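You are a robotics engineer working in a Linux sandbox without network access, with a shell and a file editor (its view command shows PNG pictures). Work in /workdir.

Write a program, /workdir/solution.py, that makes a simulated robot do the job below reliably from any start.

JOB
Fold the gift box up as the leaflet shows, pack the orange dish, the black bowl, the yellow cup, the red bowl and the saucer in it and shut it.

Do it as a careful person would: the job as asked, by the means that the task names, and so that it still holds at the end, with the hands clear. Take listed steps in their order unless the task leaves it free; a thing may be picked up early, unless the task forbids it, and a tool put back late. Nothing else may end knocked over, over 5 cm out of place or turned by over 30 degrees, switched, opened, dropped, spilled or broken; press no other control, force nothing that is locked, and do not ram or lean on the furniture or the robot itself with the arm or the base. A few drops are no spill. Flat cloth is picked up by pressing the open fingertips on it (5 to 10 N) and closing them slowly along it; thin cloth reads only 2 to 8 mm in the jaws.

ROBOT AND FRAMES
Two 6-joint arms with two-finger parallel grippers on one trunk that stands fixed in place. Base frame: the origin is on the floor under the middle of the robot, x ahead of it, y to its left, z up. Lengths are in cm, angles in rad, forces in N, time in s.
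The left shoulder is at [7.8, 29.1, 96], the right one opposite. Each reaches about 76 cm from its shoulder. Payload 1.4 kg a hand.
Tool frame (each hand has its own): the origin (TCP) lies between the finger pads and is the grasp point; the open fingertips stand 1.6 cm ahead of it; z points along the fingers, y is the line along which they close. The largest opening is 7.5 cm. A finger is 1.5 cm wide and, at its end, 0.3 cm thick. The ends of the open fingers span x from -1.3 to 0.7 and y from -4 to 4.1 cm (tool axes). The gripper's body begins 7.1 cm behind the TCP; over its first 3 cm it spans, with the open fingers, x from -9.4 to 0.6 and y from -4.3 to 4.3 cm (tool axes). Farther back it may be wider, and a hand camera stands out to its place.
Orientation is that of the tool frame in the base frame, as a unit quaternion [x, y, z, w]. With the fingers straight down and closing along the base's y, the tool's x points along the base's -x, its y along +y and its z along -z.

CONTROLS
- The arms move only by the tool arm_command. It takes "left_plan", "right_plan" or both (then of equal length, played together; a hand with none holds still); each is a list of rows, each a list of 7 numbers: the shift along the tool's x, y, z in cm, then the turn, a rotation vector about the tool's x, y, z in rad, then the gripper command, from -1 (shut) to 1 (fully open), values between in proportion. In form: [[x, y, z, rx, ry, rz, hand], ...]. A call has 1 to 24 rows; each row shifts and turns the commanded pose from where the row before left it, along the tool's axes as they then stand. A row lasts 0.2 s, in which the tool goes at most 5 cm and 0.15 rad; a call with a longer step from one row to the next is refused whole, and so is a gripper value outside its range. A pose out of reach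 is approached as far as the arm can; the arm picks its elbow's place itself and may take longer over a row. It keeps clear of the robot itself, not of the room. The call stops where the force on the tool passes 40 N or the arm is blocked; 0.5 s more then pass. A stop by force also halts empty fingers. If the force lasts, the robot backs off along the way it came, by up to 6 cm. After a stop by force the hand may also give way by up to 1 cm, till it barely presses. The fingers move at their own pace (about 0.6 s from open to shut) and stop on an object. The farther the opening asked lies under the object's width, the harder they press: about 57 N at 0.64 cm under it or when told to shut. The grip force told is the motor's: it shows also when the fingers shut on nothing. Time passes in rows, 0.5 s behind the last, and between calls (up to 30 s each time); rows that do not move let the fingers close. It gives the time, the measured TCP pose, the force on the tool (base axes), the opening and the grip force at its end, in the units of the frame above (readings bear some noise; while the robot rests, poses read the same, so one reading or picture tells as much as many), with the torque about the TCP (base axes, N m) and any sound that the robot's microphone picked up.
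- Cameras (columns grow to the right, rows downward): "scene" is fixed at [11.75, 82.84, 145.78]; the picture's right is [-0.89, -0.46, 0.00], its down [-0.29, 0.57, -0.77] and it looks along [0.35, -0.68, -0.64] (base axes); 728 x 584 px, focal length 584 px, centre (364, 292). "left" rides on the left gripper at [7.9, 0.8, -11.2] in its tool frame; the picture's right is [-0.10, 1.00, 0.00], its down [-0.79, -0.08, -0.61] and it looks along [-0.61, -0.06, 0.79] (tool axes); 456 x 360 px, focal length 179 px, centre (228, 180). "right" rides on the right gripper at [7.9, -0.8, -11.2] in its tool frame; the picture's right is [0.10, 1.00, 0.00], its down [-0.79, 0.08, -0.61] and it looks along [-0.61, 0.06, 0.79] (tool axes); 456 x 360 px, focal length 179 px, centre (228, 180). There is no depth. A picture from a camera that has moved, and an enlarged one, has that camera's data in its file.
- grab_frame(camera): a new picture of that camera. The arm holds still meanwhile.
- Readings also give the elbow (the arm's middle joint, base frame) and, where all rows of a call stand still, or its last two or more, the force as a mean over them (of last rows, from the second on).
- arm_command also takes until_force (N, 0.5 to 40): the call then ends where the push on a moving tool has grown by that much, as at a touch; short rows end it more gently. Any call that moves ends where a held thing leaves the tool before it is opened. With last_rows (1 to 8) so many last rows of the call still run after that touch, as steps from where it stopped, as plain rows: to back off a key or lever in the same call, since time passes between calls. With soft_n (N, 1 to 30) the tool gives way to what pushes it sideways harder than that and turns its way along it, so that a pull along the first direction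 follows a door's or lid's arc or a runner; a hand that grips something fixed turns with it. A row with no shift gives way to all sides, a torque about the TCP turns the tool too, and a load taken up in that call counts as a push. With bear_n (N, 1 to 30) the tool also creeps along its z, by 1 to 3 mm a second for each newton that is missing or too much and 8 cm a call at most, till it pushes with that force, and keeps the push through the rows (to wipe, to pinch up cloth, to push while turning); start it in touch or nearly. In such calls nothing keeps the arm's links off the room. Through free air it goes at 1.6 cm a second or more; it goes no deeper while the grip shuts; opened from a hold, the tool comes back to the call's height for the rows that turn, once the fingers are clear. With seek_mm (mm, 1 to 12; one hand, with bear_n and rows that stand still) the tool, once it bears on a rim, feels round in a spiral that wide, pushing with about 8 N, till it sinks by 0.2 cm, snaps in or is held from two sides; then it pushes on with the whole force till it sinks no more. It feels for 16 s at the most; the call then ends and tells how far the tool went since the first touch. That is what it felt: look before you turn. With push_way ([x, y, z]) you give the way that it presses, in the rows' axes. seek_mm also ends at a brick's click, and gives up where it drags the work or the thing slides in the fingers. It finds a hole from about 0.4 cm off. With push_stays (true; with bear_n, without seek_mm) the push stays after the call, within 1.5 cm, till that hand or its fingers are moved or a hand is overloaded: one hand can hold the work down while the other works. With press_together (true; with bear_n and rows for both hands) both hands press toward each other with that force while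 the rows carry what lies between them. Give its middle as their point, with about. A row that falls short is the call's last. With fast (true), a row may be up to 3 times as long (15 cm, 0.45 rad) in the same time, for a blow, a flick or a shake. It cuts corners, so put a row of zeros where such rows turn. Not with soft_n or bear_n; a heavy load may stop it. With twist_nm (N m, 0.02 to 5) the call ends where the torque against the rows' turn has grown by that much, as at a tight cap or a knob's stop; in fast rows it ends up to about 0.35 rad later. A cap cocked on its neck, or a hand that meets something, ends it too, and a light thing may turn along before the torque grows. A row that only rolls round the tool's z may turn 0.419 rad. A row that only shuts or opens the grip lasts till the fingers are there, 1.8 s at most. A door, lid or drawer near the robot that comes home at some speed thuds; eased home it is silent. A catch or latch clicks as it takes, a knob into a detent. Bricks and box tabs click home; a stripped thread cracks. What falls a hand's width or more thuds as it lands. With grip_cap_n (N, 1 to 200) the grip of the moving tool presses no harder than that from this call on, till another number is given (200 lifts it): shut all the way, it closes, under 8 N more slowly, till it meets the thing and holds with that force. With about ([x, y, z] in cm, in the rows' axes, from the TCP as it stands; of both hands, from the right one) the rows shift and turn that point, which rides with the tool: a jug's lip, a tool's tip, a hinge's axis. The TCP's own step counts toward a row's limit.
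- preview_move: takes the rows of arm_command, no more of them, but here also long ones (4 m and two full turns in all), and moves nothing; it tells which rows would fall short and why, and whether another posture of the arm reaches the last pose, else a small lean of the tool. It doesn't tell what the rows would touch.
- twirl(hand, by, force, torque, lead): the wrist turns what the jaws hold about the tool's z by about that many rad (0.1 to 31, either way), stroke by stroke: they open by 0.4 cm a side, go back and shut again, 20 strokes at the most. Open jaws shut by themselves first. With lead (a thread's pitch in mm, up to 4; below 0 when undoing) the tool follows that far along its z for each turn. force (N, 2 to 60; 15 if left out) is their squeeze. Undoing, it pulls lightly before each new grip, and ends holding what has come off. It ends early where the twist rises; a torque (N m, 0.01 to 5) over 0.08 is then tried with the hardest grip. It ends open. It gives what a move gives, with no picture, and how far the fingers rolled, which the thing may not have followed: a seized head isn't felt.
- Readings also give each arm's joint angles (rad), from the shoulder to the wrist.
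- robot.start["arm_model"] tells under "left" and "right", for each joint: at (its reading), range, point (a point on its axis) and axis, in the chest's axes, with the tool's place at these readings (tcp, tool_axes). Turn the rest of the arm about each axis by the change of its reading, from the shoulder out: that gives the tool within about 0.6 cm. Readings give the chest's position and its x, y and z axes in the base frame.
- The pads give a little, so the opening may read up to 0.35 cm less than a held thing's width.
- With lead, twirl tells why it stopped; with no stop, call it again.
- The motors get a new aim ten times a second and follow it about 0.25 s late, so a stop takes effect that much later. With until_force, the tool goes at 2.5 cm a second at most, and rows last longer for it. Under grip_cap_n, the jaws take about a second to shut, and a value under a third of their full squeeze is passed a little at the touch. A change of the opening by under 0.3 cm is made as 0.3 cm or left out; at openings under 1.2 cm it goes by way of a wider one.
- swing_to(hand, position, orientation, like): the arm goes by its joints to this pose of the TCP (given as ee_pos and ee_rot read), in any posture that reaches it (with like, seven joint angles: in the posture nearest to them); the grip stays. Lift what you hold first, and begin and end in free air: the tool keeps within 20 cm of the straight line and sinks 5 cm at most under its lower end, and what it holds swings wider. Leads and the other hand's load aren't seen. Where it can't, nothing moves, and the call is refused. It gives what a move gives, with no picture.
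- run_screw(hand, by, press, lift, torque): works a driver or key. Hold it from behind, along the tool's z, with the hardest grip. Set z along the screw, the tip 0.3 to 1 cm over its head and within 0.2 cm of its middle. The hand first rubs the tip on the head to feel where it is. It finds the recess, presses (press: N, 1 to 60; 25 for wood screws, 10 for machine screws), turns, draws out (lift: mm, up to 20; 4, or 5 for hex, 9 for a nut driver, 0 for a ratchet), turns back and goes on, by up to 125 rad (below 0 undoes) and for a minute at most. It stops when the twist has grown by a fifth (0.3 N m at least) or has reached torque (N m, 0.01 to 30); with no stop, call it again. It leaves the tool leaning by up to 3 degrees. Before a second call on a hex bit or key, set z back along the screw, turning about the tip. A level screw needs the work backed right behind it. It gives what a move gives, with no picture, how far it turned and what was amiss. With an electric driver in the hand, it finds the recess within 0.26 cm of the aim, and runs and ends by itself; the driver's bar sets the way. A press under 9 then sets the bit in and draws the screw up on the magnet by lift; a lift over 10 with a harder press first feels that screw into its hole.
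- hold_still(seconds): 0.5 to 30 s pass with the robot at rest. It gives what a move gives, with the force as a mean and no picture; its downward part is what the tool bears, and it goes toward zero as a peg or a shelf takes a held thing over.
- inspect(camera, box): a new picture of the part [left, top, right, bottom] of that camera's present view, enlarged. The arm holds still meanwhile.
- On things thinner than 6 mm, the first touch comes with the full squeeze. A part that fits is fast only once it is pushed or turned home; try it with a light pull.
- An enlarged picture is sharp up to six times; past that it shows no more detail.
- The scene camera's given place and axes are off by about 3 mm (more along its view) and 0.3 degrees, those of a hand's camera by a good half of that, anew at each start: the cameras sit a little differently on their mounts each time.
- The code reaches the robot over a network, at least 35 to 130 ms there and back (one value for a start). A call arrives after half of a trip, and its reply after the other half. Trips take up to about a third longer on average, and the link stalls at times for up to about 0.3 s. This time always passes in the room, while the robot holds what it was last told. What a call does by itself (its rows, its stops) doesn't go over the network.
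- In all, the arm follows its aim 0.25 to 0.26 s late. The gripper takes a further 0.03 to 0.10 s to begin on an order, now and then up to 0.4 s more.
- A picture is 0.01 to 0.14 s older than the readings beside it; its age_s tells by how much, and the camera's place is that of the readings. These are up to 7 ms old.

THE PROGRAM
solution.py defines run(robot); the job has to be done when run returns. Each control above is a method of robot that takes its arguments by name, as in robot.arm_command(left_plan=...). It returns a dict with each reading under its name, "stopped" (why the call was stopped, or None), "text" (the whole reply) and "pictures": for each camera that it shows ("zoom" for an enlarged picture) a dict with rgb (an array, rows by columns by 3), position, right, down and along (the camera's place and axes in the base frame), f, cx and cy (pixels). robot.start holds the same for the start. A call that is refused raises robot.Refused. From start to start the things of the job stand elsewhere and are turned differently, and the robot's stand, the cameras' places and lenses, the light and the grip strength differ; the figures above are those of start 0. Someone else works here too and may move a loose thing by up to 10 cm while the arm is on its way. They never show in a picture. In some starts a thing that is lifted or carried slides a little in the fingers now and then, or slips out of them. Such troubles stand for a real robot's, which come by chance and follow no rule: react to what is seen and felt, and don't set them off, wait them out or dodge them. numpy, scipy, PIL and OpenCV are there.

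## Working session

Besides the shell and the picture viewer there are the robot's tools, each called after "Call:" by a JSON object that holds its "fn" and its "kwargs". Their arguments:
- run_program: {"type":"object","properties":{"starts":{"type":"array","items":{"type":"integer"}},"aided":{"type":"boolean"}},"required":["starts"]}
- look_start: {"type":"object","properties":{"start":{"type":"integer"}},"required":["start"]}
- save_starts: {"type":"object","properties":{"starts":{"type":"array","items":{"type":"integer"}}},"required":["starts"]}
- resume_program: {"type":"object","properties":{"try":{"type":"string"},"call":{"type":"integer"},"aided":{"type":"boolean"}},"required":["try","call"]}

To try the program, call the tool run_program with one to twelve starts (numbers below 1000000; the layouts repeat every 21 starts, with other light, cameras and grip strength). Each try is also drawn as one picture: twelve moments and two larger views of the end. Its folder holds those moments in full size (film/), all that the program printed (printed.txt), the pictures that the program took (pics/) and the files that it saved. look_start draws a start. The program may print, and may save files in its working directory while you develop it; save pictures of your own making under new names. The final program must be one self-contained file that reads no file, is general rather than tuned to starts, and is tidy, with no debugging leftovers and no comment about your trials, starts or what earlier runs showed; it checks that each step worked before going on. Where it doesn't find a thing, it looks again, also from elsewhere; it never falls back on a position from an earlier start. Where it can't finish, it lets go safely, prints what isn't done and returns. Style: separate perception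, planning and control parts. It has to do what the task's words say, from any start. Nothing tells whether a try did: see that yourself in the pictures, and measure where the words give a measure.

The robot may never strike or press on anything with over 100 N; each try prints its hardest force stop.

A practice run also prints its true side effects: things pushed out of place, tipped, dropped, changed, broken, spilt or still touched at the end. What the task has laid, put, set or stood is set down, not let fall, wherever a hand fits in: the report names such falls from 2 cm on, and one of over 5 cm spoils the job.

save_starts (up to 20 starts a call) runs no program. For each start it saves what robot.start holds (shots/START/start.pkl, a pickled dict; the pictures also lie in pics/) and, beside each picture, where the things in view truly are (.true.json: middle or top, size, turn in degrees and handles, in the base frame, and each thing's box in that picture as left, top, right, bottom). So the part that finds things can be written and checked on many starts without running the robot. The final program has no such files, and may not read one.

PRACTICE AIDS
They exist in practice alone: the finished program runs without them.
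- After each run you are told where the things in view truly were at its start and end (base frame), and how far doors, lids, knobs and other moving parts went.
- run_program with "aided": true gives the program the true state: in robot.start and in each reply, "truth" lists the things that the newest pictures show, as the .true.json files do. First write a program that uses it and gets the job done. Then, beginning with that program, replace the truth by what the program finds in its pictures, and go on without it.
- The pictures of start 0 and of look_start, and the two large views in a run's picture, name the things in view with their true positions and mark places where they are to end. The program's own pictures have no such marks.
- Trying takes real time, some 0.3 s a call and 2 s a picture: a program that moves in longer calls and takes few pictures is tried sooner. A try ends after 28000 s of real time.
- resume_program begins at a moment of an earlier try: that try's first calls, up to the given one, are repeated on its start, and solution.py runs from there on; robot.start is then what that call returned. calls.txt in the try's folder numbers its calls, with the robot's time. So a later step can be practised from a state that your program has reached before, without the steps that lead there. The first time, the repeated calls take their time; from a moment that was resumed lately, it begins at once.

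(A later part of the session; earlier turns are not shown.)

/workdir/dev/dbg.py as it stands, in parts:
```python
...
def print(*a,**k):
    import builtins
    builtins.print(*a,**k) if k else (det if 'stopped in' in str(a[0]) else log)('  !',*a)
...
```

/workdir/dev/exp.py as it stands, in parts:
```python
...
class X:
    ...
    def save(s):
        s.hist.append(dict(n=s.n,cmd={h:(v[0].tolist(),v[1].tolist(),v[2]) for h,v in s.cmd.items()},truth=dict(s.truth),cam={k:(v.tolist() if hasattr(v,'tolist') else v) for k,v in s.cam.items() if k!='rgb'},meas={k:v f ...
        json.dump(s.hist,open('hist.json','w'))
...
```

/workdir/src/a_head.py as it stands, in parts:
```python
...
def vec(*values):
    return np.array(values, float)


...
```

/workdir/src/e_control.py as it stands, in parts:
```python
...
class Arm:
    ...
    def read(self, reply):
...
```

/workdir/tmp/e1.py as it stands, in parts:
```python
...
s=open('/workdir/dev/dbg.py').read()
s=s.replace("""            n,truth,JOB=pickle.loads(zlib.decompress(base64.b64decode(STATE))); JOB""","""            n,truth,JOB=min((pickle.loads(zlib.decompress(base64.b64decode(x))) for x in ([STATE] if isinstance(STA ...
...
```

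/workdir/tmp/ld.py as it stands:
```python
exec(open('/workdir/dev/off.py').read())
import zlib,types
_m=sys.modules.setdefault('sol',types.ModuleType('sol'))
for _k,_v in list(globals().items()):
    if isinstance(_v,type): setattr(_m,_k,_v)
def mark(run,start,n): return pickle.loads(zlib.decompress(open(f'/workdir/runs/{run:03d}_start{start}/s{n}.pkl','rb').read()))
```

```bash
cd /workdir; sed -n 150,513p src/c_see.py
```

```text
    pixels = view.project(points)[0]
    along = view.project(points + 0.1 * np.cross(rot[:, :, 2], normals))[0] - pixels
    across = np.stack([along[:, 1], -along[:, 0]], 1) / (np.linalg.norm(along, axis=1)[:, None] + 1e-9)
    outward = view.project(points + 0.1 * normals)[0] - pixels
    across *= np.sign(np.einsum("ni,ni->n", across, outward))[:, None]
    return index, points, pixels, across


def edge_strength(view, pixels, across, reach):
    """How much each place on the normals looks like the end of a card face, within +-reach px."""
    steps = np.arange(-reach - 3, reach + 4)
    line = pixels[:, None] + steps[None, :, None] * across[:, None]
    along = np.stack([across[:, 1], -across[:, 0]], 1)[:, None]
    log = sum(view.sample(view.log, line + k * along) for k in (-1.5, 0, 1.5)) / 3
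    step = log[:, 4:-2] - log[:, 2:-4]
    contrast = np.abs(step.mean(2)) + np.linalg.norm(chroma(step), axis=2)
    strength = card_likeness(log[:, :-6], view.card) * contrast / (contrast + 0.25)
    return strength * (view.sample(view.hidden, line[:, 3:-3]) == 0)


def learn_card_colour(box, view):
    """Takes the card's colour in this picture from where the box should be."""
    _, _, pixels, across = visible_rims(box, view)
    if len(pixels) > 10:
        log = view.sample(view.log, pixels[:, None] - across[:, None] * vec(4, 9, 15)[:, None])
        log = log.reshape(-1, 3)
        colours = chroma(log)[np.linalg.norm(chroma(log) - CARD_CHROMA, axis=1) < 0.28]
        if len(colours) > 20:
            view.card = np.median(colours, 0)


def match_rims(box, view, reach, wanted=None):
    """Pairs rim points with edges in the picture: index, point, normal, miss (px) and weight."""
    index, points, pixels, across = visible_rims(box, view, wanted)
    if len(index) == 0:
        return index, points, across, np.zeros(0), np.zeros(0)
    strength = edge_strength(view, pixels, across, reach + 1)
    middle = strength[:, 1:-1]
    peaks = middle * (middle >= strength[:, :-2]) * (middle >= strength[:, 2:])
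    offsets = np.arange(-reach, reach + 1)
    best = (peaks * np.exp(-0.5 * (offsets / reach) ** 2)).argmax(1)
    rows = np.arange(len(index))
    low, top, high = (strength[rows, best + k] for k in range(3))
    miss = offsets[best] + np.clip(0.5 * (high - low) / (2 * top - low - high + 1e-6), -0.5, 0.5)
    weight = np.clip((peaks[rows, best] - 0.12) / 0.3, 0, 1) * np.where(RIM_CREASE[index] > 0, 0.3, 1)
    return index, points, across, miss, weight


def rim_support(box, view, wanted, slack):
    """Evidence for a state of the box: rim points within a slack of edges count for it, the others against."""
    index, _, pixels, across = visible_rims(box, view, wanted)
    if len(index) == 0:
        return 0.0
    reach = int(np.clip(round(slack * view.scale(box)), 1, 8))
    strength = edge_strength(view, pixels, across, reach).max(1)
    return float(((np.minimum(strength, 0.6) - 0.2) * np.where(RIM_CREASE[index], 0.3, 1)).sum())


def card_or_table(view):
    """For each pixel 1 where it shows card, -1 where it shows the green table, and else 0."""
    table = chroma(view.log)[..., 0] < view.card[0] - 0.33
    return ((card_likeness(view.log, view.card) > 0.4).astype(np.float32) - table) * (view.hidden == 0)


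def silhouette(box, view):
    mask = np.zeros(view.hidden.shape, np.uint8)
    for name, (rot, shift) in box.frames().items():
        cv2.fillPoly(mask, [view.project(PANELS[name].outline @ rot[:, :2].T + shift)[0].round().astype(np.int32)], 1)
    return mask


def misfit_area(box, view):
    """The square centimetres of card seen clearly beside the box's silhouette, and of table seen within it."""
    mask, kinds, scale = silhouette(box, view), card_or_table(view), view.scale(box)
    beside, within = (cv2.distanceTransform(part, cv2.DIST_L2, 3) / scale for part in (1 - mask, mask))
    return (((kinds > 0) & (beside > 0.4) & (beside < 3)).sum() + ((kinds < 0) & (within > 0.4)).sum()) / scale ** 2


def silhouette_points(box, view):
    """Points that should look like card (+1), and points of the table round it that shouldn't (-1)."""
    card = card_points(box)[::4]
    grid = np.array(list(itertools.product(np.arange(-19, 19.1, 1.5), np.arange(-25, 40, 1.5), [0])))
    table = grid @ box.rot.T + box.point((0, 0, 0))
    table = table[cKDTree(card[:, :2]).query(table[:, :2])[0] < 5]
    free = np.ones(len(table), bool)
    for name, (rot, shift) in box.frames().items():
        eye, spot = (view.at - shift) @ rot, (table - shift) @ rot
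        part = (spot[:, 2] / (spot[:, 2] - eye[2]))[:, None]
        free &= ~inside(PANELS[name].outline, (spot * (1 - part) + eye * part)[:, :2])
    return np.vstack([card, table[free]]), np.repeat([1.0, -1.0], [len(card), free.sum()])


def silhouette_scores(box, view, points, signs, likeness, changes):
    """How well the card's silhouette fits, for many twists of the camera with shifts of the box."""
    spins = Rotation.from_rotvec(changes[:, 3:6]).as_matrix()
    yaws = Rotation.from_rotvec(changes[:, 8:9] * UP).as_matrix()
    middle = box.point((0, 0, 0))
    centres = middle + changes[:, 6:9] * vec(1, 1, 0) - view.moved_pivot - changes[:, :3]
    moved = ((points - middle) @ yaws.swapaxes(1, 2) + centres[:, None]) @ spins + view.moved_pivot
    pixels, depth = view.project(moved)
    values = cv2.remap(likeness, *pixels.astype(np.float32).transpose(2, 0, 1), cv2.INTER_NEAREST) * (depth > 3)
    return (values * signs + 0.5 * (values == 0)).sum(1)


class Fit:
    """An estimate from one picture, with its distance from the prior and the rim points that bear it out."""

    def __init__(self, mean, cov, surprise, index, found):
        self.mean, self.cov, self.surprise, self.index, self.found = mean, cov, surprise, index, found

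    def judge(self, box, view, suspects):
        """Rates the fit, and tells which panels are astray in it and which it shows clearly."""
        cut, misfit = RIM_CREASE[self.index] == 0, misfit_area(box, view)
        visible, matched, borne = (np.bincount(RIM_PANEL[self.index[part]], minlength=len(NAMES))
                                   for part in (cut, cut & self.found, self.found))
        self.matched, self.share, self.misfit = matched.sum(), matched.sum() / (visible.sum() + 3), misfit
        self.merit = 3 * matched.sum() - 2 * visible.sum() - self.surprise - 2 * misfit
        self.astray = [name for name in NAMES[1:] if name in suspects and misfit > 8
                       or matched[CARRIED[name]].sum() < 0.55 * visible[CARRIED[name]].sum() - 3]
        in_view = view.shows(card_points(box))
        self.seen = {name for name, part in CARRIED.items() if name not in self.astray
                     and borne[part].sum() >= 8 and in_view[part[CARD_PANEL]].mean() > 0.33}


class Belief:
    """Joint estimate, with covariance, of the box and of the errors of arms and scene camera.

    An arm's part holds joint offsets (6), a shift (3), sag under its own weight (3), give under
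    load (6) and a local remainder (6) that fades as the arm moves on.
    """

    ARM = {"left": slice(0, 24), "right": slice(24, 48)}
    SCENE = slice(48, 54)
    INDEX = {name: 54 + i for i, name in enumerate(["x", "y", "yaw"] + NAMES[1:])}
    LOCAL_SPREAD = np.repeat([0.13, 0.004], 3)

    def __init__(self):
        arm = np.concatenate([[0.01] * 3, [0.05] * 3, [1.0] * 3, [0.02] * 3, [0.06] * 6, self.LOCAL_SPREAD])
        spread = np.concatenate([arm, arm, [0.35] * 3, [0.005] * 3, [9, 10, 0.35], [0.003] * 14])
        self.mean = np.zeros(len(spread))
        self.mean[self.INDEX["x"]] = 43.0       # the box is first looked for in front of the robot
        self.cov = np.diag(spread ** 2)
        self.locked, self.contents = False, {}
        self.unseen = set()                     # creases that have changed since a picture showed them
        for part in self.ARM.values():
            self.mean[part][12:18] = 0.1
            self.tie_shift_to_offsets(part)

    def tie_shift_to_offsets(self, part):
        """The readings place a downward tool to about a centimetre, whatever its turn's error."""
        hand = "left" if part.start == 0 else "right"
        q = inverse(hand, vec(40, 15 * HANDS[hand], TABLE + 8), np.diag([-1.0, 1, -1]))
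        rows = self.arm_twist(hand, q, np.zeros(6))[:3]
        gain = self.cov @ rows.T @ np.linalg.inv(rows @ self.cov @ rows.T + 0.7 ** 2 * np.eye(3))
        self.cov = self.cov - gain @ rows @ self.cov

    def arm_twist(self, hand, q, strain):
        """The matrix that gives, from the state, the twist of the true tool from the read one."""
        tcp, rot, (shoulder, elbow, pitch, wrist) = arm_chain(hand, q)
        jac = jacobian(hand, q, tcp)
        out = rz(-HANDS[hand] * q[0])[:, 0]
        levers = vec((pitch + 0.5 * elbow - 1.5 * shoulder) @ out / 50 - 1, (pitch - elbow) @ out / 25 - 1,
                     (wrist + 3 * rot[:, 2] - pitch) @ out / 10)
        matrix = np.zeros((6, len(self.mean)))
        matrix[:, self.ARM[hand]] = np.hstack([jac, np.eye(6, 3), jac[:, 1:4] * levers, -jac * strain, np.eye(6)])
        return matrix

    def arm_moved(self, hand, joint_change):
        local = np.arange(self.ARM[hand].stop - 6, self.ARM[hand].stop)
        keep = math.exp(-np.linalg.norm(joint_change * vec(2, 2, 2, 1, 1, 0.5)) / 1.0)
        self.mean[local] *= keep
        self.cov[local] *= keep
        self.cov[:, local] *= keep
        self.cov[local, local] += (1 - keep ** 2) * self.LOCAL_SPREAD ** 2

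    @property
    def box(self):
        value = {name: float(self.mean[i]) for name, i in self.INDEX.items()}
        return Box(value.pop("x"), value.pop("y"), value.pop("yaw"), value, self.locked, self.contents)

    def spread(self, name):
        index = [self.INDEX[crease] for crease in creases_of(name)]
        return math.sqrt(self.cov[np.ix_(index, index)].sum())

    def unsure(self):
        return [name for name in NAMES[1:] if name != "wall top" and self.spread(name) > 0.06]

    def expect(self, name, value, spread):
        """Starts a quantity anew from a guess."""
        i = self.INDEX[name]
        self.mean[i], self.cov[i], self.cov[:, i] = value, 0, 0
        self.cov[i, i] = spread ** 2

    def expect_angles(self, box, spreads):
        for name, spread in spreads.items():
            self.expect(name, box.angles[name], spread)

    def loosen(self, name, spread):
        self.cov[self.INDEX[name], self.INDEX[name]] += spread ** 2

    def loosen_place(self, shift):
        for name, spread in (("x", shift), ("y", shift), ("yaw", shift / 12)):
            self.loosen(name, spread)

    def slid(self, place):
        """The box has been taken to about a place."""
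        for name, value, spread in zip(("x", "y", "yaw"), place, (1.0, 1.0, 0.08)):
            self.expect(name, value, spread)

    def lock(self):
        """The tabs have clicked, which squares the front wall and the sides, but may leave the inner wall a little high."""
        self.locked = True
        for name in ("front wall", "near side", "far side", "near front ear", "far front ear"):
            self.expect(name, 89.5 * DEG, 1.5 * DEG)
        self.expect("wall top", 81 * DEG, 0.5 * DEG)
        self.expect("inner wall", 98 * DEG, 0.5 * DEG)

    def search(self, view, seed=0):
        """Moves the estimate to where the card's silhouette fits the picture, however far that is."""
        view.correct(self.mean)
        box, generator = self.box, np.random.default_rng(seed)
        points, signs = silhouette_points(box, view)
        likeness = np.tanh(2 * np.log(rough_card_likeness(view.log) / 0.25 + 1e-3)) * (view.hidden == 0)
        rows = np.vstack([view.twist_per_state, np.eye(len(self.mean))[[self.INDEX[k] for k in ("x", "y", "yaw")]]])
        prior = rows @ self.cov @ rows.T + 1e-10 * np.eye(9)
        root, mean, cov = np.linalg.cholesky(prior), np.zeros(9), 2.5 * np.eye(9)
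        for count in (1200, 500, 400, 300, 300, 300, 300):
            draws = generator.multivariate_normal(mean, cov, count)
            scores = silhouette_scores(box, view, points, signs, likeness.astype(np.float32), draws @ root.T)
            best = draws[np.argsort(dot(draws, draws) - scores)[:35]]
            mean, cov = best.mean(0), 1.2 * np.cov(best.T) + 0.1 * cov
        self.mean = self.mean + self.cov @ rows.T @ np.linalg.solve(prior, root @ mean)

    def rim_rows(self, box, view, span, wanted):
        """Linearised equations from a view, the visible rim points and which of them lie on edges."""
        reach = int(np.clip(span * view.scale(box), 2, 40))
        index, points, across, miss, weight = match_rims(box, view, reach, wanted)
        pixels, depth = view.project(points)
        lateral = dot(across, pixels - view.centre)
        grad = np.column_stack([view.f * across, -lateral]) / depth[:, None] @ view.rot.T
        rows = np.hstack([-grad, np.cross(grad, points - view.moved_pivot)]) @ view.twist_per_state
        rows[:, self.INDEX["x"]], rows[:, self.INDEX["y"]] = grad[:, 0], grad[:, 1]
        rows[:, self.INDEX["yaw"]] = np.cross(points - box.point(UP), grad)[:, 2]
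        frames = box.frames()
        for name in NAMES[1:]:
            rot, shift = frames[name]
            moment = np.cross(points - rot @ PANELS[name].hinge - shift, grad) @ (rot @ PANELS[name].axis)
            rows[:, self.INDEX[name]] = moment * CARRIED[name][RIM_PANEL[index]]
        noise = np.hypot(0.5, 0.06 * view.f / depth)
        found = (weight > np.where(RIM_CREASE[index], 0.15, 0.3)) & (np.abs(miss) < 2.5 * noise)
        return rows / noise[:, None], miss / noise, weight, np.maximum(1, 0.3 * reach / noise), index, found

    def fit(self, view, prior, span, wanted=None):
        """Draws the model onto the edges that lie within span cm of it."""
        precision = np.linalg.inv(self.cov)
        spans = [span]
        while spans[-1] > 0.26:
            spans.append(max(0.25, spans[-1] * 0.75))
        for span in [spans[0]] + spans + [0.25]:
            view.correct(self.mean)
            rows, miss, weight, width, index, found = self.rim_rows(self.box, view, span, wanted)
            step = np.zeros(len(prior))
            for _ in range(3):
                trust = 0.25 * weight * np.minimum(width, 3) / (width ** 2 + (miss - rows @ step) ** 2)
                normal = (rows.T * trust) @ rows + precision
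                step = np.linalg.solve(normal, (rows.T * trust) @ miss + precision @ (prior - self.mean))
            self.mean = self.mean + step
        view.correct(self.mean)
        cov = np.linalg.inv(normal)
        return Fit(self.mean, (cov + cov.T) / 2, (self.mean - prior) @ precision @ (self.mean - prior), index, found)

    def scan(self, view, names, known):
        """Tries the angles of one crease, or of two in a row, and takes the best supported."""
        box, kinds, gap = self.box, card_or_table(view), 0.25 * len(names)
        grids = [np.arange(-0.1, 1.65 if name == "front wall" else 2.2,
                           gap / max(4.0, PANELS[name].length * {"back wall": 3, "front wall": 1.7}.get(name, 1)))
                 for name in names]
        shapes = [box.copy(**dict(zip(names, angles))) for angles in itertools.product(*grids)]
        scores = np.array([0.5 * cv2.sumElems(kinds * silhouette(shape, view))[0] / view.scale(box) ** 2
                           - sum(2 * math.log1p(((shape.angles[name] - box.angles[name]) / self.spread(name)) ** 2 / 4)
                                 for name in names) for shape in shapes])
        best = max(np.argsort(-scores)[:130],
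                   key=lambda k: scores[k] + rim_support(shapes[k], view, CARRIED[names[0]] & known, 0.6 * gap))
        for name in names:
            self.mean[self.INDEX[name]] = shapes[best].angles[name]

    def attempt(self, view, prior, span, tried):
        """Fits the panels whose angles are known, then finds the others, unless that fit has been tried before."""
        unsure = self.unsure()

        def known():
            return ~np.any([CARRIED[name] for name in unsure] + [np.zeros(len(NAMES), bool)], 0)

        view.correct(self.mean)
        learn_card_colour(self.box, view)
        fit = self.fit(view, prior, span, known())
        marks = view.project(card_points(self.box)[CARD_PANEL == 0])[0]
        if any(np.abs(marks - other).mean() < 0.1 * view.scale(self.box) for other in tried):
            return None
        tried.append(marks)
        if unsure:
            while unsure:
                names = [unsure.pop(0)]
                if names == ["front wall"] and "inner wall" in unsure:
                    names.append(unsure.pop(unsure.index("inner wall")))
                self.scan(view, names, known())
            fit = self.fit(view, prior, 0.5)
        fit.judge(self.box, view, self.unseen)
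        return fit

    def best_fit(self, view):
        """The best of some fits from several beginnings; the belief is left as it was."""
        prior, fits, tried = self.mean, [], []
        for seed, span in enumerate((0.8, 0.8, 1.3, 0.5)):
            self.mean = prior.copy()
            if seed:
                self.search(view, seed)
            if fit := self.attempt(view, prior, span, tried):
                fits.append(fit)
                if fit.share > 0.88 and fit.surprise < 25 and (seed or fit.matched > 120):
                    break
        self.mean = prior
        return max(fits, key=lambda fit: fit.merit)

    def guessing(self, box, spreads):
        """A copy of the belief in which some creases start anew from those of a box."""
        other = copy.deepcopy(self)
        other.expect_angles(box, spreads)
        return other

    def doubting(self, astray):
        """A copy of the belief in which the creases that could have led some panels astray are all but unknown."""
        other = copy.deepcopy(self)
        for name in astray:
            for crease in next((chain for chain in CHAINS if name in chain), [name][PANELS[name].parent in astray:]):
                if not (self.locked and crease in CHAINS[0]):
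                    other.expect(crease, *((25 * DEG, 15 * DEG) if crease == "wall top" else (self.box.angles[crease], 40 * DEG)))
        return other

    def update(self, view, guesses=(), least_share=0.7):
        """Takes in a picture, under the best of some guesses; where it doesn't show the box, nothing changes."""
        priors = [self.guessing(*guess) for guess in guesses] or [self]
        fit, prior = max(((prior.best_fit(view), prior) for prior in priors), key=lambda pair: pair[0].merit)
        if fit.astray and fit.matched >= 30:
            other = prior.doubting(fit.astray).best_fit(view)
            if other.merit > fit.merit + 20 and other.matched - other.misfit > fit.matched - fit.misfit + 10:
                fit = other
        good = fit.matched >= 30 and fit.share >= least_share and fit.surprise < 80
        self.last_fit = fit
        if good:
            self.mean, self.cov = fit.mean, fit.cov
            self.unseen -= fit.seen
        view.correct(self.mean)
        return good

    def find_again(self, view):
        """Takes in a picture that shows the box clearly, though some way from where it was believed to be."""
        before = self.mean.copy(), self.cov.copy()
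        self.loosen_place(5.0)
        if self.update(view, (), 0.8) and self.last_fit.matched >= 70:
            return True
        self.mean, self.cov = before
        view.correct(self.mean)
        return False
```

```bash
cd /workdir; python3 - <<'EOF'
from PIL import Image
ims=[Image.open(f'runs/086_start21/o{n:04d}.jpg').resize((640,505)) for n in (547,554,555,640)]
S=Image.new('RGB',(1280,1010))
for i,im in enumerate(ims): S.paste(im,((i%2)*640,(i//2)*505))
S.save('tmp/a.png')
EOF
head -8 runs/086_start33/detail.txt | cut -c1-200; cat > tmp/q2.py <<'EOF'
exec(open('/workdir/tmp/ld.py').read())
import re
for f in sorted(glob.glob('/workdir/runs/086_start33/s*.pkl'),key=lambda f:int(re.findall(r's(\d+).pkl',f)[0])):
    n,truth,job=pickle.loads(zlib.decompress(open(f,'rb').read()))
    print(n,job.room.dishes.get('black bowl',vec(0,0,0))[:2].round(),end='; ')
EOF
OMP_NUM_THREADS=1 python3 tmp/q2.py; grep -c "flap [0-9]*/" runs/086_*/detail.txt | head -0; python3 - <<'EOF'
import glob,re
print()
for f in sorted(glob.glob('/workdir/runs/08[06]_start*/detail.txt')):
    out=[]
    for l in open(f):
        if ' look ' in l:
            for m in re.finditer(r'(\w+) (-?\d+)(±\d+)?/(-?\d+)(?= |$)',l.split(')',1)[-1]):
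                if abs(int(m[2])-int(m[4]))>18 and not m[3]: out.append(f'{l.split()[0]}:{m[0]}')
    if out: print(f[14:25],len(out),' '.join(out[:6]))
EOF
```

```text
 0 look scene sh0.95/344/5 30,-5,-2(e0.5) ns 38
 0 look hand sh0.97/86/2 29,-5,-1(e0.3) ns 38
 0 look hand sh0.96/91/1 29,-5,-1(e0.2) ns 38
begin 29,-5,-1(e0.2) ns 38 ['orange dish', 'black bowl', 'yellow cup', 'red bowl', 'saucer']
## 0 Drag box r(2.1) ((0, 18), array([0., 0., 0.]), np.float64(1.0471975511965976))
 2 look hand sh0.98/181/4 29,-5,-1(e0.2) ns 38/-0
   5 l at [ 0.3 17.5  0.1] goal [ 0.  18.   0.3] drot [-1. -1. -0.] F [-0.  1. -9.] o 0.0 36.2  2.7 0.08 W12
 7 look hand sh0.89/125/0 29,-5,-1(e0.2) ns 38
0 [ 81. -52.]; 15 [ 81. -52.]; 25 [ 81. -52.]; 39 [ 81. -52.]; 52 [ 81. -52.]; 65 [ 81. -52.]; 77 [ 81. -52.]; 89 [ 81. -52.]; 103 [ 81. -52.]; 117 [ 81. -52.]; 135 [ 81. -52.]; 147 [ 81. -52.]; 156 [ 81. -52.]; 169 [ 81. -52.]; 182 [ 81. -52.]; 192 [ 81. -52.]; 201 [ 81. -52.]; 224 [ 81. -52.]; 247 [ 81. -52.]; 267 [ 81. -52.]; 284 [ 81. -52.]; 299 [ 81. -52.]; 322 [ 81. -52.]; 354 [ 81. -52.]; 363 [ 81. -52.]; 376 [ 81. -52.]; 384 [ 81. -52.]; 394 [ 81. -52.]; 409 [ 81. -52.]; 423 [ 81. -52.]; 435 [ 81. -52.]; 444 [ 81. -52.]; 453 [ 81. -52.]; 465 [ 81. -52.]; 473 [ 81. -52.]; 485 [ 81. -52.]; 501 [ 81. -52.]; 514 [ 81. -52.]; 
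080_start29 3 215:nbe 91/71 216:nbe 91/71 217:nbe 91/71
080_start31 1 661:flap 68/87
080_start32 16 862:nbe 77/103 864:nbe 77/103 868:nbe 77/103 871:nbe 77/103 880:nbe 77/103 885:lid 54/75
080_start35 45 416:iw 55/78 432:nfe 111/85 432:ffe 53/84 434:nfe 111/85 434:ffe 53/84 437:nfe 111/85
086_start21 4 547:flap 21/75 555:flap 21/75 556:flap 21/75 561:flap 21/75
086_start22 2 283:flap 126/0 304:flap 126/1
086_start33 2 2:ns 38/-0 19:ns 37/0
```

View /workdir/tmp/a.png

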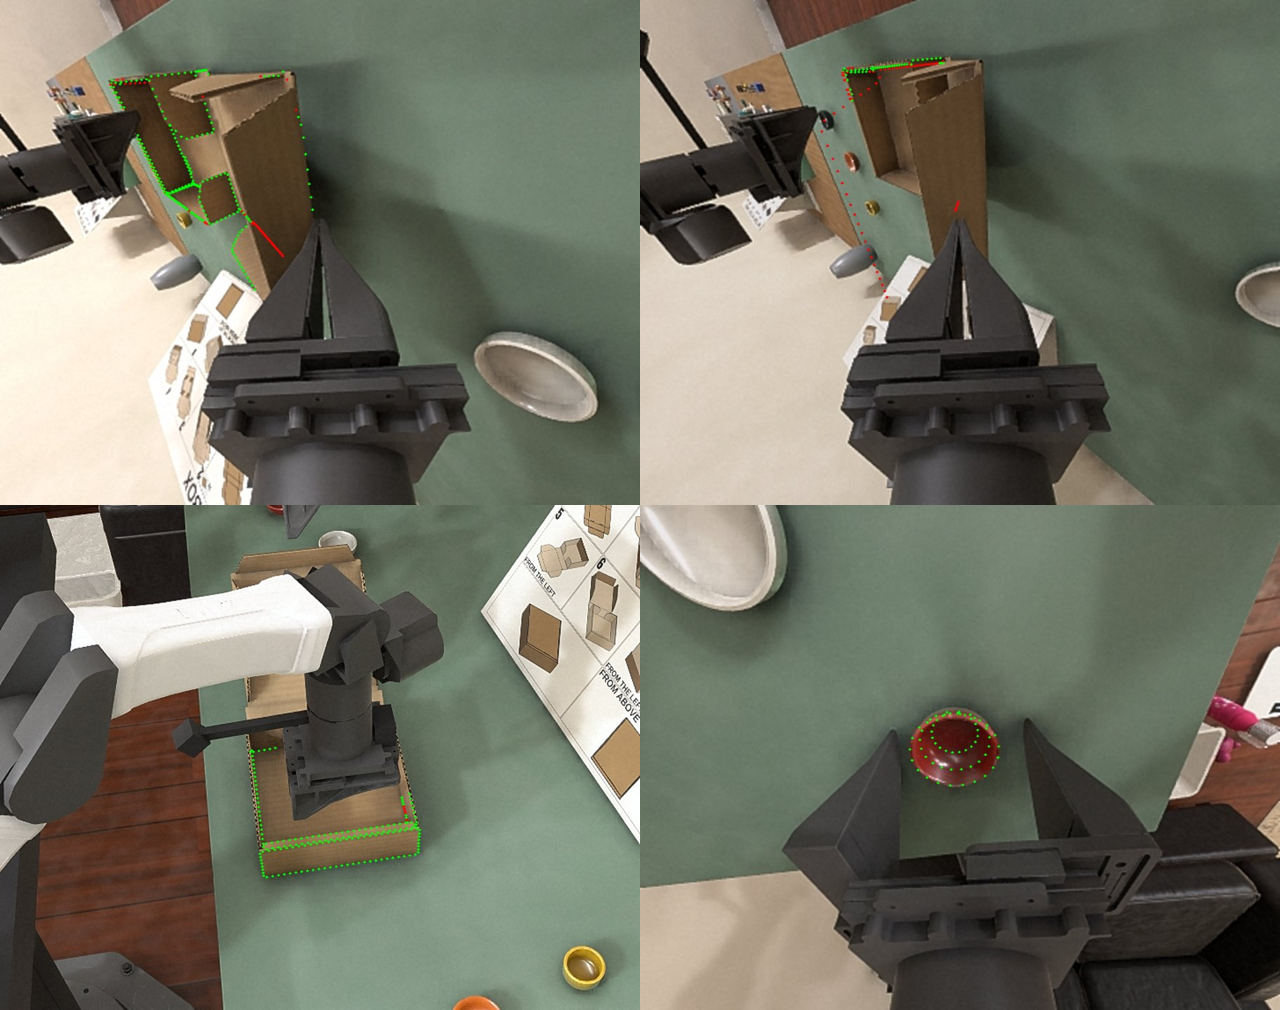

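```bash
cd /workdir; python3 dev/c.py 086 32 35 39 17 22 25 30 34 36 | cut -c1-1500
```

```text
32: Pns8 D Pns22 Bns65 Piw11 D Pfs18 Bfs64 Ffs85 Fns86 nfe85 D D ffe87 nbe88 Parr D fbe86 @264Ra:45,1,32(b22) @278Br:24,60,15 [STOP327 F] @304Tu:90(b29),71(b55),109(b12) [click, click] @338Tu:90,81,98 @368Se:90,92,87 D [STOP393 F] Pnw1 Pnw23 Bnw64 Fnw100 PFw18 BFw64 FFw98 D Pflap18 Bflap65 Fflap77 @520Li:~12,-1 @536Pu:~38,-0 Paco Drab! Drab Pacb [the yellow cup isn't where it was] Pacy Pacy Pacr Dras Pacs @709Sh:~90,92 |end 741 t1710 wall 2239

35: Pns0 Pns15 Bns61 Piw14 D Pfs11 Pfs9 Pars D Pfs13 Pfs18 Bfs64 Ffs74 D Ffs82 D Fns80 Fns82 Fns85 nfe87 ffe86 nbe87 fbe86 @311Ra:44,1,26 @324Br:34,54,11 [click, click] @346Tu:90,81,98 @375Se:89,90,89 D Pnw5 Pnw12 D Pnw23 Bnw58 Fnw95 PFw12 D PFw20 BFw64 FFw99 D Pflap20 Bflap65 Fflap76 @558Li:~12,-1 @574Pu:~34,-0 Paco Pacb Pacy Pacr Pacs @684Sh:~90,93 |end 712 t1636 wall 2152

39: Pns22 D Bns64 Piw12 D Pfs18 Bfs65 Ffs84 Fns82 Ffs86 Fns87 nfe87 Paro D D ffe86 nbe86 fbe86 @264Ra:42,6,24 @279Br:28,59,12 [click, click] @302Tu:90,82,97 @328Se:89,92,87 D Pnw8 Pnw21 Bnw63 Fnw100 PFw14 BFw64 FFw98 Pflap16 Bflap58 Fflap72 D @482Li:~13,-1 @499Pu:~35,-0 Paco Pacb [the yellow cup can't be seen from close ] Dray [the yellow cup isn't where it was] Pacy Pacy Pacr Pacs @625Sh:~89,92 |end 654 t1496 wall 2074

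17: Pns18 Bns64 Piw12 Parb D Pfs10 Pfs12 Pfs17 Bfs64 Ffs82 Ffs84 Fns80 Fns86 Pars D nfe86 ffe86 D nbe85 fbe85 @292Ra:45,4,26 @305Br:26,56,14 [STOP358 F] [click, click] @329Tu:90,81,98 @372Se:89,92,88 D Pnw12 Pnw24 Bnw62 Fnw96 PFw17 BFw64 FFw100 Pflap10 D Pflap21 Bflap65 Fflap77 @547Li:~11,-1 @563Pu:~37,-0 Paco Pacb Pacy Pacr Pacs @677Sh:~90,92 |end 706 t1574 wall 2095

22: Pns20 Bns64 Piw17 D Pfs7 Pfs12 Pfs10 Pfs13 D D Pfs14 Pfs17 Bfs63 Ffs78 D Ffs83 D Fns82 Fns86 nfe87 ffe85(b93) nbe86 fbe86 @353Ra:44,1,25 @368Br:32,57,11 [click, click] @394Tu:90,82,97 @428Se:89,89,90 D Pnw17 Bnw64 Fnw98 PFw16 [STOP500 F] BFw17 BFw62 FFw96 D Pflap18 Bflap64 Fflap78 @570Li:~13,-1 @587Pu:~30,-0(b10) Paco [the black bowl isn't where it was] Pacb Pacb Pacy Pacr Pacs @704Sh:~90,92 |end 734 t1646 wall 2162

25: Pns12 Bns60 Piw15 D Pfs12 Pfs17 Bfs64 Ffs82 Ffs84 Fns82 Fns83 nfe86 ffe85 nbe85 Parr Pars D fbe86 @256Ra:47,1,24 @270Br:26,56,14 [click, click] [STOP325 F] @295Tu:90,85,95 @332Se:90,92,87 Pnw17 Bnw63 Fnw95 PFw0 D PFw16 BFw61 FFw100 D Pflap18 Bflap61 Fflap78 @489Li:~11,-1 @506Pu:~35,-0 Paco Pacb! Pacy Pacr Pacs @626Sh:~40,27 @655Sh:~86,82 @682Pr:~92,88 |end 691 t1597 wall 2137

30: Pns9 [STOP21 F] Pns12 Pns24 Bns64 Piw19 D Pfs6 Pfs18 Bfs65 Ffs80 Ffs82 Fns82 nfe85 ffe85(b93) nbe86 [the red bowl isn't in the hand] Parr! Parr D fbe85 @279Ra:49,1,22 @292Br:28,54,13 [click, click] @317Tu:90,82,98 @351Se:89,90,89 D Pnw0 Pnw19 Bnw64 Fnw92 PFw7 D PFw10 PFw17 BFw63 FFw98 D Pflap21 Bflap64 Fflap74 @534Li:~12,-1 @549Pu:~35,-0 Paco Pacb Pacy Pacr Pacs [the box isn't as expected] @660Sh:~36,-0 [the box isn't as expected] @688Sh:~36,-1 @715Pu:~37,-0 @727Sh:~89,93 |end 753 t1769 wall 2370

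34: D Pns8 Pns23 Bns63 Piw16 Pfs9 Pfs17 Bfs64 Ffs82 Ffs85 Fns82 Parr D nfe87 ffe86 nbe86 fbe85 @258Ra:43,1,28 @271Br:31,58,10 [click, click] @294Tu:90,80,99 @321Se:89,90,89 Pnw21 Bnw64 Fnw98 PFw13 D PFw20 BFw64 FFw98 D Pflap12 Pflap22 Bflap65 Fflap77 @484Li:~11,-1 @500Pu:~35,-0 Paco Pacb Dray Pacy Pacr Pacs @633Sh:~89,92 |end 662 t1491 wall 2040

36: Pns14 Bns61 Piw17 D D Pfs18 Bfs64 Ffs84 Ffs88 Fns80 Fns87 nfe87 Pars D D ffe86 nbe86 fbe84 @248Ra:44,1,25 @263Br:30,56,11 [click, click] @287Tu:90,81,98 @317Se:90,94,85 D Pnw18 Bnw64 Fnw98 PFw10 D PFw19 BFw65 FFw100 D Pflap18 Bflap64 Fflap78 @493Li:~13,-1 @510Pu:~38,-0 Paco Drab Pacb Pacy Pacr Pacs @642Sh:~89,92 |end 670 t1578 wall 2053
```

```bash
cd /workdir; awk '/^## [0-9]+ Pack bb/,0' runs/086_start25/detail.txt | grep -v "spot\|RESYNC" | cut -c1-175 | awk 'NR<14 || /Shut/,0' | head -75
```

```text
## 541 Pack bb r(1.3,0.4) None
   548 r at [ 16.3 -31.5   1.2] goal [ 16.6 -31.8   1.4] drot [0. 1. 0.] F [ 0. -0. -4.] o 7.03 0.1  3.1 0.07 W6
   550 r at [ 17.2 -31.5   1.4] goal [ 17.4 -31.5   1.7] drot [ 0.  1. -0.] F [ 1. -0. -1.] o 7.03 0.1  0.6 0.02 W6
   551 r at [ 17.6 -31.3   1.7] goal [ 17.4 -31.5   1.7] drot [-0. -1. -0.] F [-0. -0.  0.] o 4.37 0.1  0.7 0.01 W8
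 554 look hand sh0.76/102/3 44,0,1(e0.2) bw 37 flap 76 ffe 83/90 Fw 96
   558 r at [ 3.5 -3.8  2.3] goal [ 3.7 -3.8  2.2] drot [0. 0. 0.] F [ 0. -0. -3.] o 4.17 15.9  2.9 0.08 W6
   559 r at [ 3.1 -4.1  1.8] goal [ 3.5 -3.8  2.3] drot [-0.  1. -0.] F [-0. -0.  2.] o 5.07 0.1  0.8 0.02 W5
541 Pack bb r(1.3,0.4) 34s 44,0,1(e0.2)   at None want [ 3.7 -3.8] true [ 3.1 -4.9  1.3] tilt 0 
 565 look hand sh0.82/159/4 44,-0,1(e0.2) bw 36/37 flap 76/78 Fw 96/100
## 565 Pack yc r(0.8,0.0) None
   573 r at [ -5.1 -29.2   1.1] goal [ -4.5 -29.4   1.1] drot [ 0.  1. -0.] F [ 1. -0. -2.] o 6.58 0.1  1.3 0.00 W6
   575 r at [ -4.9 -29.1   2. ] goal [ -4.5 -29.2   2. ] drot [ 0.  1. -0.] F [ 1. -0.  2.] o 6.58 0.1  0.9 0.02 W5
   576 r at [ -4.6 -29.1   2. ] goal [ -4.5 -29.2   2. ] drot [-0. -0.  0.] F [ 0. -0.  3.] o 3.89 0.1  0.6 0.01 W3
 579 look hand sh0.65/43/2 44,0,1(e0.2) bw 36/37 flap 76 Fw 96
   582 r at [-3.4 -3.5  2.5] goal [-3.6 -3.7  2.4] drot [ 1. -0. -1.] F [-0. -0. -4.] o 3.78 16.8  2.0 0.03 W7
   583 r at [-3.6 -3.7  2.3] goal [-3.4 -3.5  2.5] drot [-0.  0. -0.] F [0. 0. 0.] o 4.68 0.0  0.6 0.02 W5
565 Pack yc r(0.8,0.0) 34s 44,0,1(e0.2)   at [-3.4 -3.6  0.3] want [-3.6 -3.7] true [-3.8 -3.6  1.4] tilt 0 
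## 585 Pack rb l(3.9,0.0) None
   592 l at [ 1.5 49.3  1. ] goal [ 1.7 49.5  1.1] drot [-1.  1. -0.] F [ 0.  0. -5.] o 7.5 0.1  1.9 0.02 W8
   594 l at [ 1.4 49.4  1.6] goal [ 1.7 49.5  1.8] drot [-0.  1. -0.] F [ 0. -0.  1.] o 7.5 0.1  1.2 0.03 W3
   595 l at [ 2.  49.7  1.9] goal [ 1.7 49.5  1.8] drot [ 1. -1.  1.] F [-0. -0. -0.] o 4.68 16.3  0.8 0.02 W9
 599 look hand sh0.81/107/2 44,-0,1(e0.2) bw 36/37 flap 76 Fw 96/100
   602 l at [3.7 5.  2.2] goal [3.8 5.  2.2] drot [ 0.  0. -0.] F [ 0.  0. -4.] o 4.68 16.1  2.4 0.05 W5
   603 l at [3.5 5.2 1.9] goal [3.7 5.  2.2] drot [ 0.  1. -0.] F [-0. -0.  0.] o 5.46 0.0  0.7 0.02 W2
585 Pack rb l(3.9,0.0) 41s 44,-0,1(e0.2)   at [3.6 5.3 0.3] want [3.8 5. ] true [3.5 5.5 1.3] tilt 0 
## 605 Pack saucer l(4.7,0.4) None
   612 l at [10.5 49.7  1.3] goal [10.9 49.7  1.4] drot [-0.  1. -0.] F [ 1.  0. -4.] o 7.48 0.2  3.4 0.09 W6
   614 l at [11.5 50.2  1.9] goal [11.3 49.8  1.4] drot [ 0. -0. -0.] F [ 1. -0. -3.] o 7.48 0.0  1.1 0.01 W7
   615 l at [11.5 50.1  1.6] goal [11.3 49.8  1.4] drot [-0. -1.  0.] F [ 0. -0. -1.] o 5.21 15.5  1.3 0.02 W2
 619 look hand sh0.93/91/2 44,-0,1(e0.2) bw 36/37 flap 76 ffe 83/90 Fw 96
   623 l at [0.5 0.4 2. ] goal [0.2 0.3 1.8] drot [-0. -0. -0.] F [ 0. -1. -6.] o 5.21 16.1  3.2 0.08 W5
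   624 l at [0.5 0.4 2. ] goal [0.5 0.4 2. ] drot [-0. -0. -0.] F [-0.  0.  0.] o 6.1 0.1  1.1 0.03 W5
605 Pack saucer l(4.7,0.4) 44s 44,-0,1(e0.2)   at [0.3 0.8 0.3] want [0.2 0.3] true [0.2 1.2 1.1] tilt 0 
## 626 Shut lid l(0.0,-1.0,0.0,-0.8) ((3.5, -8.33), array([0., 0., 0.]), 3.141592653589793)
 629 look hand sh0.85/86/0 44,-0,1(e0.2) bw 36/37 flap 76 ffe 83/90 Fw 96
   631 r at [ 3.6 -8.3  3.6] goal [ 3.5 -8.3  3.4] drot [-0. -0.  0.] F [ -0.   0. -11.] o 0.9 54.0  3.7 0.05 W12
 633 look hand sh0.73/45/5 44,-0,1(e0.2) bw 37 flap 76/78 Fw 96/100
   636 l at [-0.2  2.9 16.8] goal [-0.   2.8 16.9] drot [-0.  1.  0.] F [ 0. -2. -2.] o 0.0 0.2  0.8 0.02 W5
   637 r at [ 3.7 -9.3  3.4] goal [ 3.5 -8.8  3.5] drot [ 0. -0. -0.] F [-0.  2. -4.] o 1.46 18.3  2.4 0.05 W10
   638 l at [ 0.2 -0.6 11.5] goal [-0.  -1.2  9.7] drot [-2.  2.  1.] F [ 1. -6. -7.] o 0.0 0.0  3.2 0.06 W9
   639 l at [ 0.2 -0.6 11.4] goal [-0.  -1.2  9.7] drot [-2.  2.  1.] F [ 1. -5. -8.] o 0.0 0.0  3.5 0.07 W10
   640 STOP row 15 (right hand): the held thing left the tool; 
   641 l at [ 0.4 -0.3  9.7] goal [-0.  -1.2  9.7] drot [1. 0. 1.] F [-0. -3. -4.] o 0.0 0.1  2.1 0.03 W8
   642 r at [  3.9 -11.7   2.2] goal [ 3.5 -8.8  3.5] drot [-6. -1. -1.] F [-1.  4.  1.] o 1.76 0.8  2.7 0.09 W6
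   643 l at [ 0.4 -0.3  9.8] goal [ 0.  -1.5  9. ] drot [0. 1. 1.] F [ 0. -5. -6.] o 0.0 0.0  3.2 0.05 W13
   644 l at [ 0.4 -0.3  9.7] goal [-0.  -1.7  8.2] drot [0. 1. 1.] F [ 1. -7. -8.] o 0.0 0.0  3.9 0.05 W14
   645 l at [ 0.4 -0.4  9.7] goal [-0.  -1.9  7.4] drot [-0.  1.  1.] F [ 2. -8. -9.] o 0.0 0.0  4.7 0.07 W18
   646 l at [ 0.4 -0.4  9.7] goal [-0.  -1.9  7.4] drot [-0.  1.  2.] F [  1.  -8. -10.] o 0.0 0.0  5.2 0.09 W18
   647 l at [ 0.4 -0.5  9.7] goal [-0.  -1.9  7.4] drot [-1.  2.  2.] F [  1.  -8. -13.] o 0.0 0.2  6.2 0.12 W20
   648 l at [ 0.4 -0.5  9.7] goal [-0.  -1.9  7.4] drot [-1.  2.  2.] F [  1.  -8. -15.] o 0.0 0.0  7.3 0.16 W23
   649 l at [ 0.4 -0.5  9.7] goal [-0.  -1.9  7.4] drot [-1.  2.  2.] F [  1.  -8. -17.] o 0.0 0.1  8.3 0.20 W24
   650 l at [ 0.4 -0.6  9.8] goal [-0.  -1.9  7.4] drot [-1.  2.  1.] F [  1.  -8. -19.] o 0.0 0.1  9.4 0.23 W25
   652 r at [  3.1 -14.9   9.5] goal [  3.5 -15.2   9.8] drot [ 0.  1. -0.] F [ 0. -1.  1.] o 2.49 0.0  1.3 0.03 W4
 654 look hand sh0.82/112/7 44,0,2(e0.2) bw 43 lid 26/27 flap 76/79 Fw 96/100
 655 look scene sh0.90/179/6 44,0,3(e0.2) bw 40 lid 32±2/27 flap 76/79 Fw 96/100
626 Shut lid l(0.0,-1.0,0.0,-0.8) 75s 44,0,3(e0.2) bw 40 lid 32±2/27  
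## 655 Shut lid l(-3.0,-1.0,0.0,-0.8) ((0, -8.33), array([0., 0., 0.]), 3.141592653589793)
 658 look hand sh0.79/85/1 44,0,3(e0.2) bw 40/42 lid 32 flap 76 Fw 96
   662 r at [ 0.2 -8.2  3.8] goal [-0.  -8.3  3.4] drot [ 0. -1.  0.] F [-0. -0. -8.] o 0.87 54.2  3.7 0.06 W11
 664 NOFIT hand sh0.68/49/2 44,0,3(e0.3) bw 40 lid 32/27 flap 76/79 Fw 96/100
 665 look scene sh0.92/173/19 44,0,3(e0.3) bw 42 lid 29/27 flap 75/79 Fw 96/100
   667 l at [-3.2  3.3 16.7] goal [-3.   3.5 16.9] drot [ 0.  0. -0.] F [ 0. -0.  0.] o 0.0 0.1  0.6 0.00 W2
   668 r at [ 0.1 -8.6  3.4] goal [-0.  -8.8  3.5] drot [-0. -0. -0.] F [-0. -1. -2.] o 2.13 1.7  2.4 0.05 W5
   669 l at [-3.1 -1.3  9.7] goal [-3.  -1.2  9.7] drot [-0. -0. -0.] F [-0.  0. -1.] o 0.0 0.0  1.4 0.04 W4
   670 l at [-3.1 -0.9  9.3] goal [-3.  -1.2  9.7] drot [ 1. -0.  0.] F [-0. -0. -1.] o 0.0 0.1  1.4 0.04 W3
   671 r at [ 0.  -8.7  3.5] goal [-0.  -8.8  3.5] drot [ 1.  0. -0.] F [ 0. -0. -2.] o 1.82 0.7  1.5 0.05 W2
   672 l at [-3.2 -1.1  9.3] goal [-3.  -1.5  9. ] drot [0. 0. 0.] F [ 0. -1. -3.] o 0.0 0.0  2.1 0.04 W6
   673 l at [-3.  -1.3  8.1] goal [-3.  -1.7  8.2] drot [1. 0. 0.] F [ 0. -1. -3.] o 0.0 0.0  2.0 0.05 W5
   674 l at [-3.  -1.4  7.2] goal [-3.  -1.9  7.4] drot [1. 1. 0.] F [ 0. -1. -4.] o 0.0 0.1  1.7 0.04 W4
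   675 l at [-3.  -1.3  7. ] goal [-3.  -1.9  7.4] drot [1. 0. 0.] F [-0. -1. -4.] o 0.0 0.0  1.1 0.05 W4
   676 r at [ -0.2 -15.    9.7] goal [ -0.  -15.2   9.8] drot [ 0. -0.  0.] F [-0. -1.  1.] o 2.49 0.1  0.9 0.01 W2
   677 l at [-3.  -1.9  6.9] goal [-3.  -2.1  5.5] drot [-1.  0. -0.] F [ 1. -3. -8.] o 0.0 0.1  4.6 0.11 W12
   678 l at [-3.  -2.   6.8] goal [-3.  -2.1  5.5] drot [-1.  1. -0.] F [  1.  -3. -12.] o 0.0 0.1  6.5 0.18 W15
 682 look hand sh0.86/50/3 44,-0,2(e0.1) lid 81/82 flap 75/92 Fw 96/90
655 Shut lid l(-3.0,-1.0,0.0,-0.8) 69s 44,-0,2(e0.1) bw 86 lid 81/82 flap 75/92  nofit[664]
```

```bash
cd /workdir; awk '/^## 660 /,/^## 727 /' runs/086_start30/detail.txt | grep -v "spot\|RESYNC" | cut -c1-165 | head -64
```

```text
## 660 Shut lid l(0.0,-1.0,0.0,-0.8) ((3.5, -8.33), array([0., 0., 0.]), 3.141592653589793)
 663 look hand sh0.80/74/1 44,0,1(e0.3) bw 36 flap 76 nw 94 Fw 94
   667 r at [ 3.5 -8.4  4. ] goal [ 3.5 -8.3  3.4] drot [-0. -0. -0.] F [ 0.  0. -8.] o 0.87 59.4  4.1 0.05 W13
 669 NOFIT hand sh0.58/40/5 44,0,1(e0.2) bw 36 flap 76/74 nw 94 Fw 94/98
 670 NOFIT scene sh0.75/27/1 44,0,1(e0.2) bw 36 flap 76/74 nw 94 Fw 94/98
 671 NOFIT hand sh0.69/41/1 44,0,1(e0.2) bw 36 flap 76/74 nw 94 Fw 94/98
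 671 NOFIT hand sh0.71/53/2 44,0,1(e0.2) bw 36 flap 76/74 nw 94 Fw 94/98
 671 NOFIT scene sh0.72/28/0 44,0,1(e0.2) bw 36 flap 76/74 nw 94 Fw 94/98
 671 NOFIT hand sh0.71/42/0 44,0,1(e0.2) bw 36 flap 76/74 nw 94 Fw 94/98
  ! shut the lid: the box isn't as expected
660 Shut lid l(0.0,-1.0,0.0,-0.8) 21s 44,0,1(e0.2) bw 36 lid -0/-0  nofit[669, 670, 671]
 674 look hand sh0.81/86/0 44,-0,1(e0.2) bw 36 flap 76±15/74 nw 94 Fw 94
 675 look scene sh0.80/66/2 44,-0,1(e0.3) bw 36 flap 76±15/74 nw 94 Fw 94
 678 look hand sh0.86/157/4 44,-0,1(e0.3) bw 36/36 flap 73 nw 94/92 Fw 94
 680 look hand sh0.88/157/3 44,-0,1(e0.3) bw 36 flap 71 nw 94 Fw 94
 682 look hand sh0.85/188/9 44,-0,1(e0.3) bw 37/36 flap 70/74 nw 94/92 Fw 94/98
 686 look hand sh0.87/177/2 44,-0,1(e0.3) bw 36/36 flap 70/74 ns 94/89 nw 94/92 Fw 94/98
 688 look hand sh0.95/209/3 44,-0,1(e0.3) bw 36/36 flap 70/74 ns 93/89 nw 94/92 Fw 94/98
## 688 Shut lid l(0.0,-1.0,0.0,-0.6) ((3.5, -8.33), array([0., 0., 0.]), 3.141592653589793)
 690 look hand sh0.75/79/1 44,-0,1(e0.3) bw 36 flap 70 ns 93/89 nw 94/92 Fw 94
   694 r at [ 4.1 -8.2  3.9] goal [ 3.5 -8.3  3.4] drot [ 0. -1.  0.] F [-0.  0. -8.] o 0.87 59.2  4.1 0.06 W12
 696 NOFIT hand sh0.69/103/11 44,-0,1(e0.4) bw 36 flap 70/74 ns 93 nw 94 Fw 94/98
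 697 NOFIT scene sh0.74/25/0 44,-0,1(e0.4) bw 36 flap 70/74 ns 93 nw 94 Fw 94/98
 698 NOFIT hand sh0.67/39/1 44,-0,1(e0.4) bw 36 flap 70/74 ns 93 nw 94 Fw 94/98
 698 NOFIT hand sh0.71/108/2 44,-0,1(e0.4) bw 36 flap 70/74 ns 93 nw 94 Fw 94/98
 698 look scene sh0.82/32/0 44,-0,1(e0.3) bw 36 flap 70/74 ns 93 nw 94 Fw 94/98
 698 NOFIT hand sh0.69/40/0 44,-0,1(e0.4) bw 36 flap 70/74 ns 93 nw 94 Fw 94/98
  ! shut the lid: the box isn't as expected
688 Shut lid l(0.0,-1.0,0.0,-0.6) 16s 44,-0,1(e0.4) bw 36 lid -0/-1  nofit[696, 697, 698]
 701 look hand sh0.83/86/0 44,0,1(e0.1) bw 36 flap 70±15/74 ns 93/89 nw 94 Fw 94
 702 look scene sh0.77/53/1 44,0,1(e0.3) bw 36 flap 70±15/74 ns 93/89 nw 94 Fw 94
 705 look hand sh0.88/160/2 44,0,1(e0.3) bw 37/36 flap 73 ns 93/89 nw 94/92 Fw 94
 707 look hand sh0.92/166/8 44,0,1(e0.3) bw 36 flap 71 nw 94 Fw 94
 709 look hand sh0.92/201/7 44,-0,1(e0.3) bw 36/36 flap 70/74 ns 93/89 nw 95/92 Fw 94/98
 713 look hand sh0.83/171/2 44,-0,1(e0.3) bw 36/36 flap 70/74 ns 93/89 nw 95/92 Fw 94/98
 715 look hand sh0.92/200/2 44,-0,1(e0.3) bw 36/36 flap 70/74 ns 93/89 nw 95/92 Fw 94/98
## 715 Push lid l(0.0,-1.0,0.0,-0.6) ((-4, -8.33), array([0., 0., 0.]), 3.141592653589793)
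 717 look hand sh0.80/100/2 44,-0,1(e0.3) bw 36 flap 70 ns 93/89 nw 95/92 Fw 94
   719 r at [-3.8 -8.4  3.5] goal [-4.  -8.3  3.4] drot [-0. -0. -1.] F [ 0.  0. -7.] o 0.87 59.1  3.0 0.04 W10
 721 look hand sh0.74/115/10 44,-0,1(e0.4) bw 36 flap 70/74 nw 95 Fw 94/98
   723 l at [-0.3  6.3 18.3] goal [-0.   6.7 18.2] drot [-1.  0. -0.] F [ 0. -0.  0.] o 0.0 0.1  0.8 0.00 W5
   725 l at [-0.2 25.8 17.2] goal [ 0.  25.9 17.1] drot [ 0.  0. -0.] F [0. 0. 1.] o 0.0 0.0  0.7 0.02 W5
 727 look hand sh0.75/122/5 43,-0,1(e0.1) bw 37 lid 5/-0 flap 70/74 nw 95 Fw 94/98
715 Push lid l(0.0,-1.0,0.0,-0.6) 35s 43,-0,1(e0.1) bw 37 lid 5/-0  
## 727 Shut lid l(-3.0,-1.0,0.0,-0.8) ((0, -8.33), array([0., 0., 0.]), 3.141592653589793)
```

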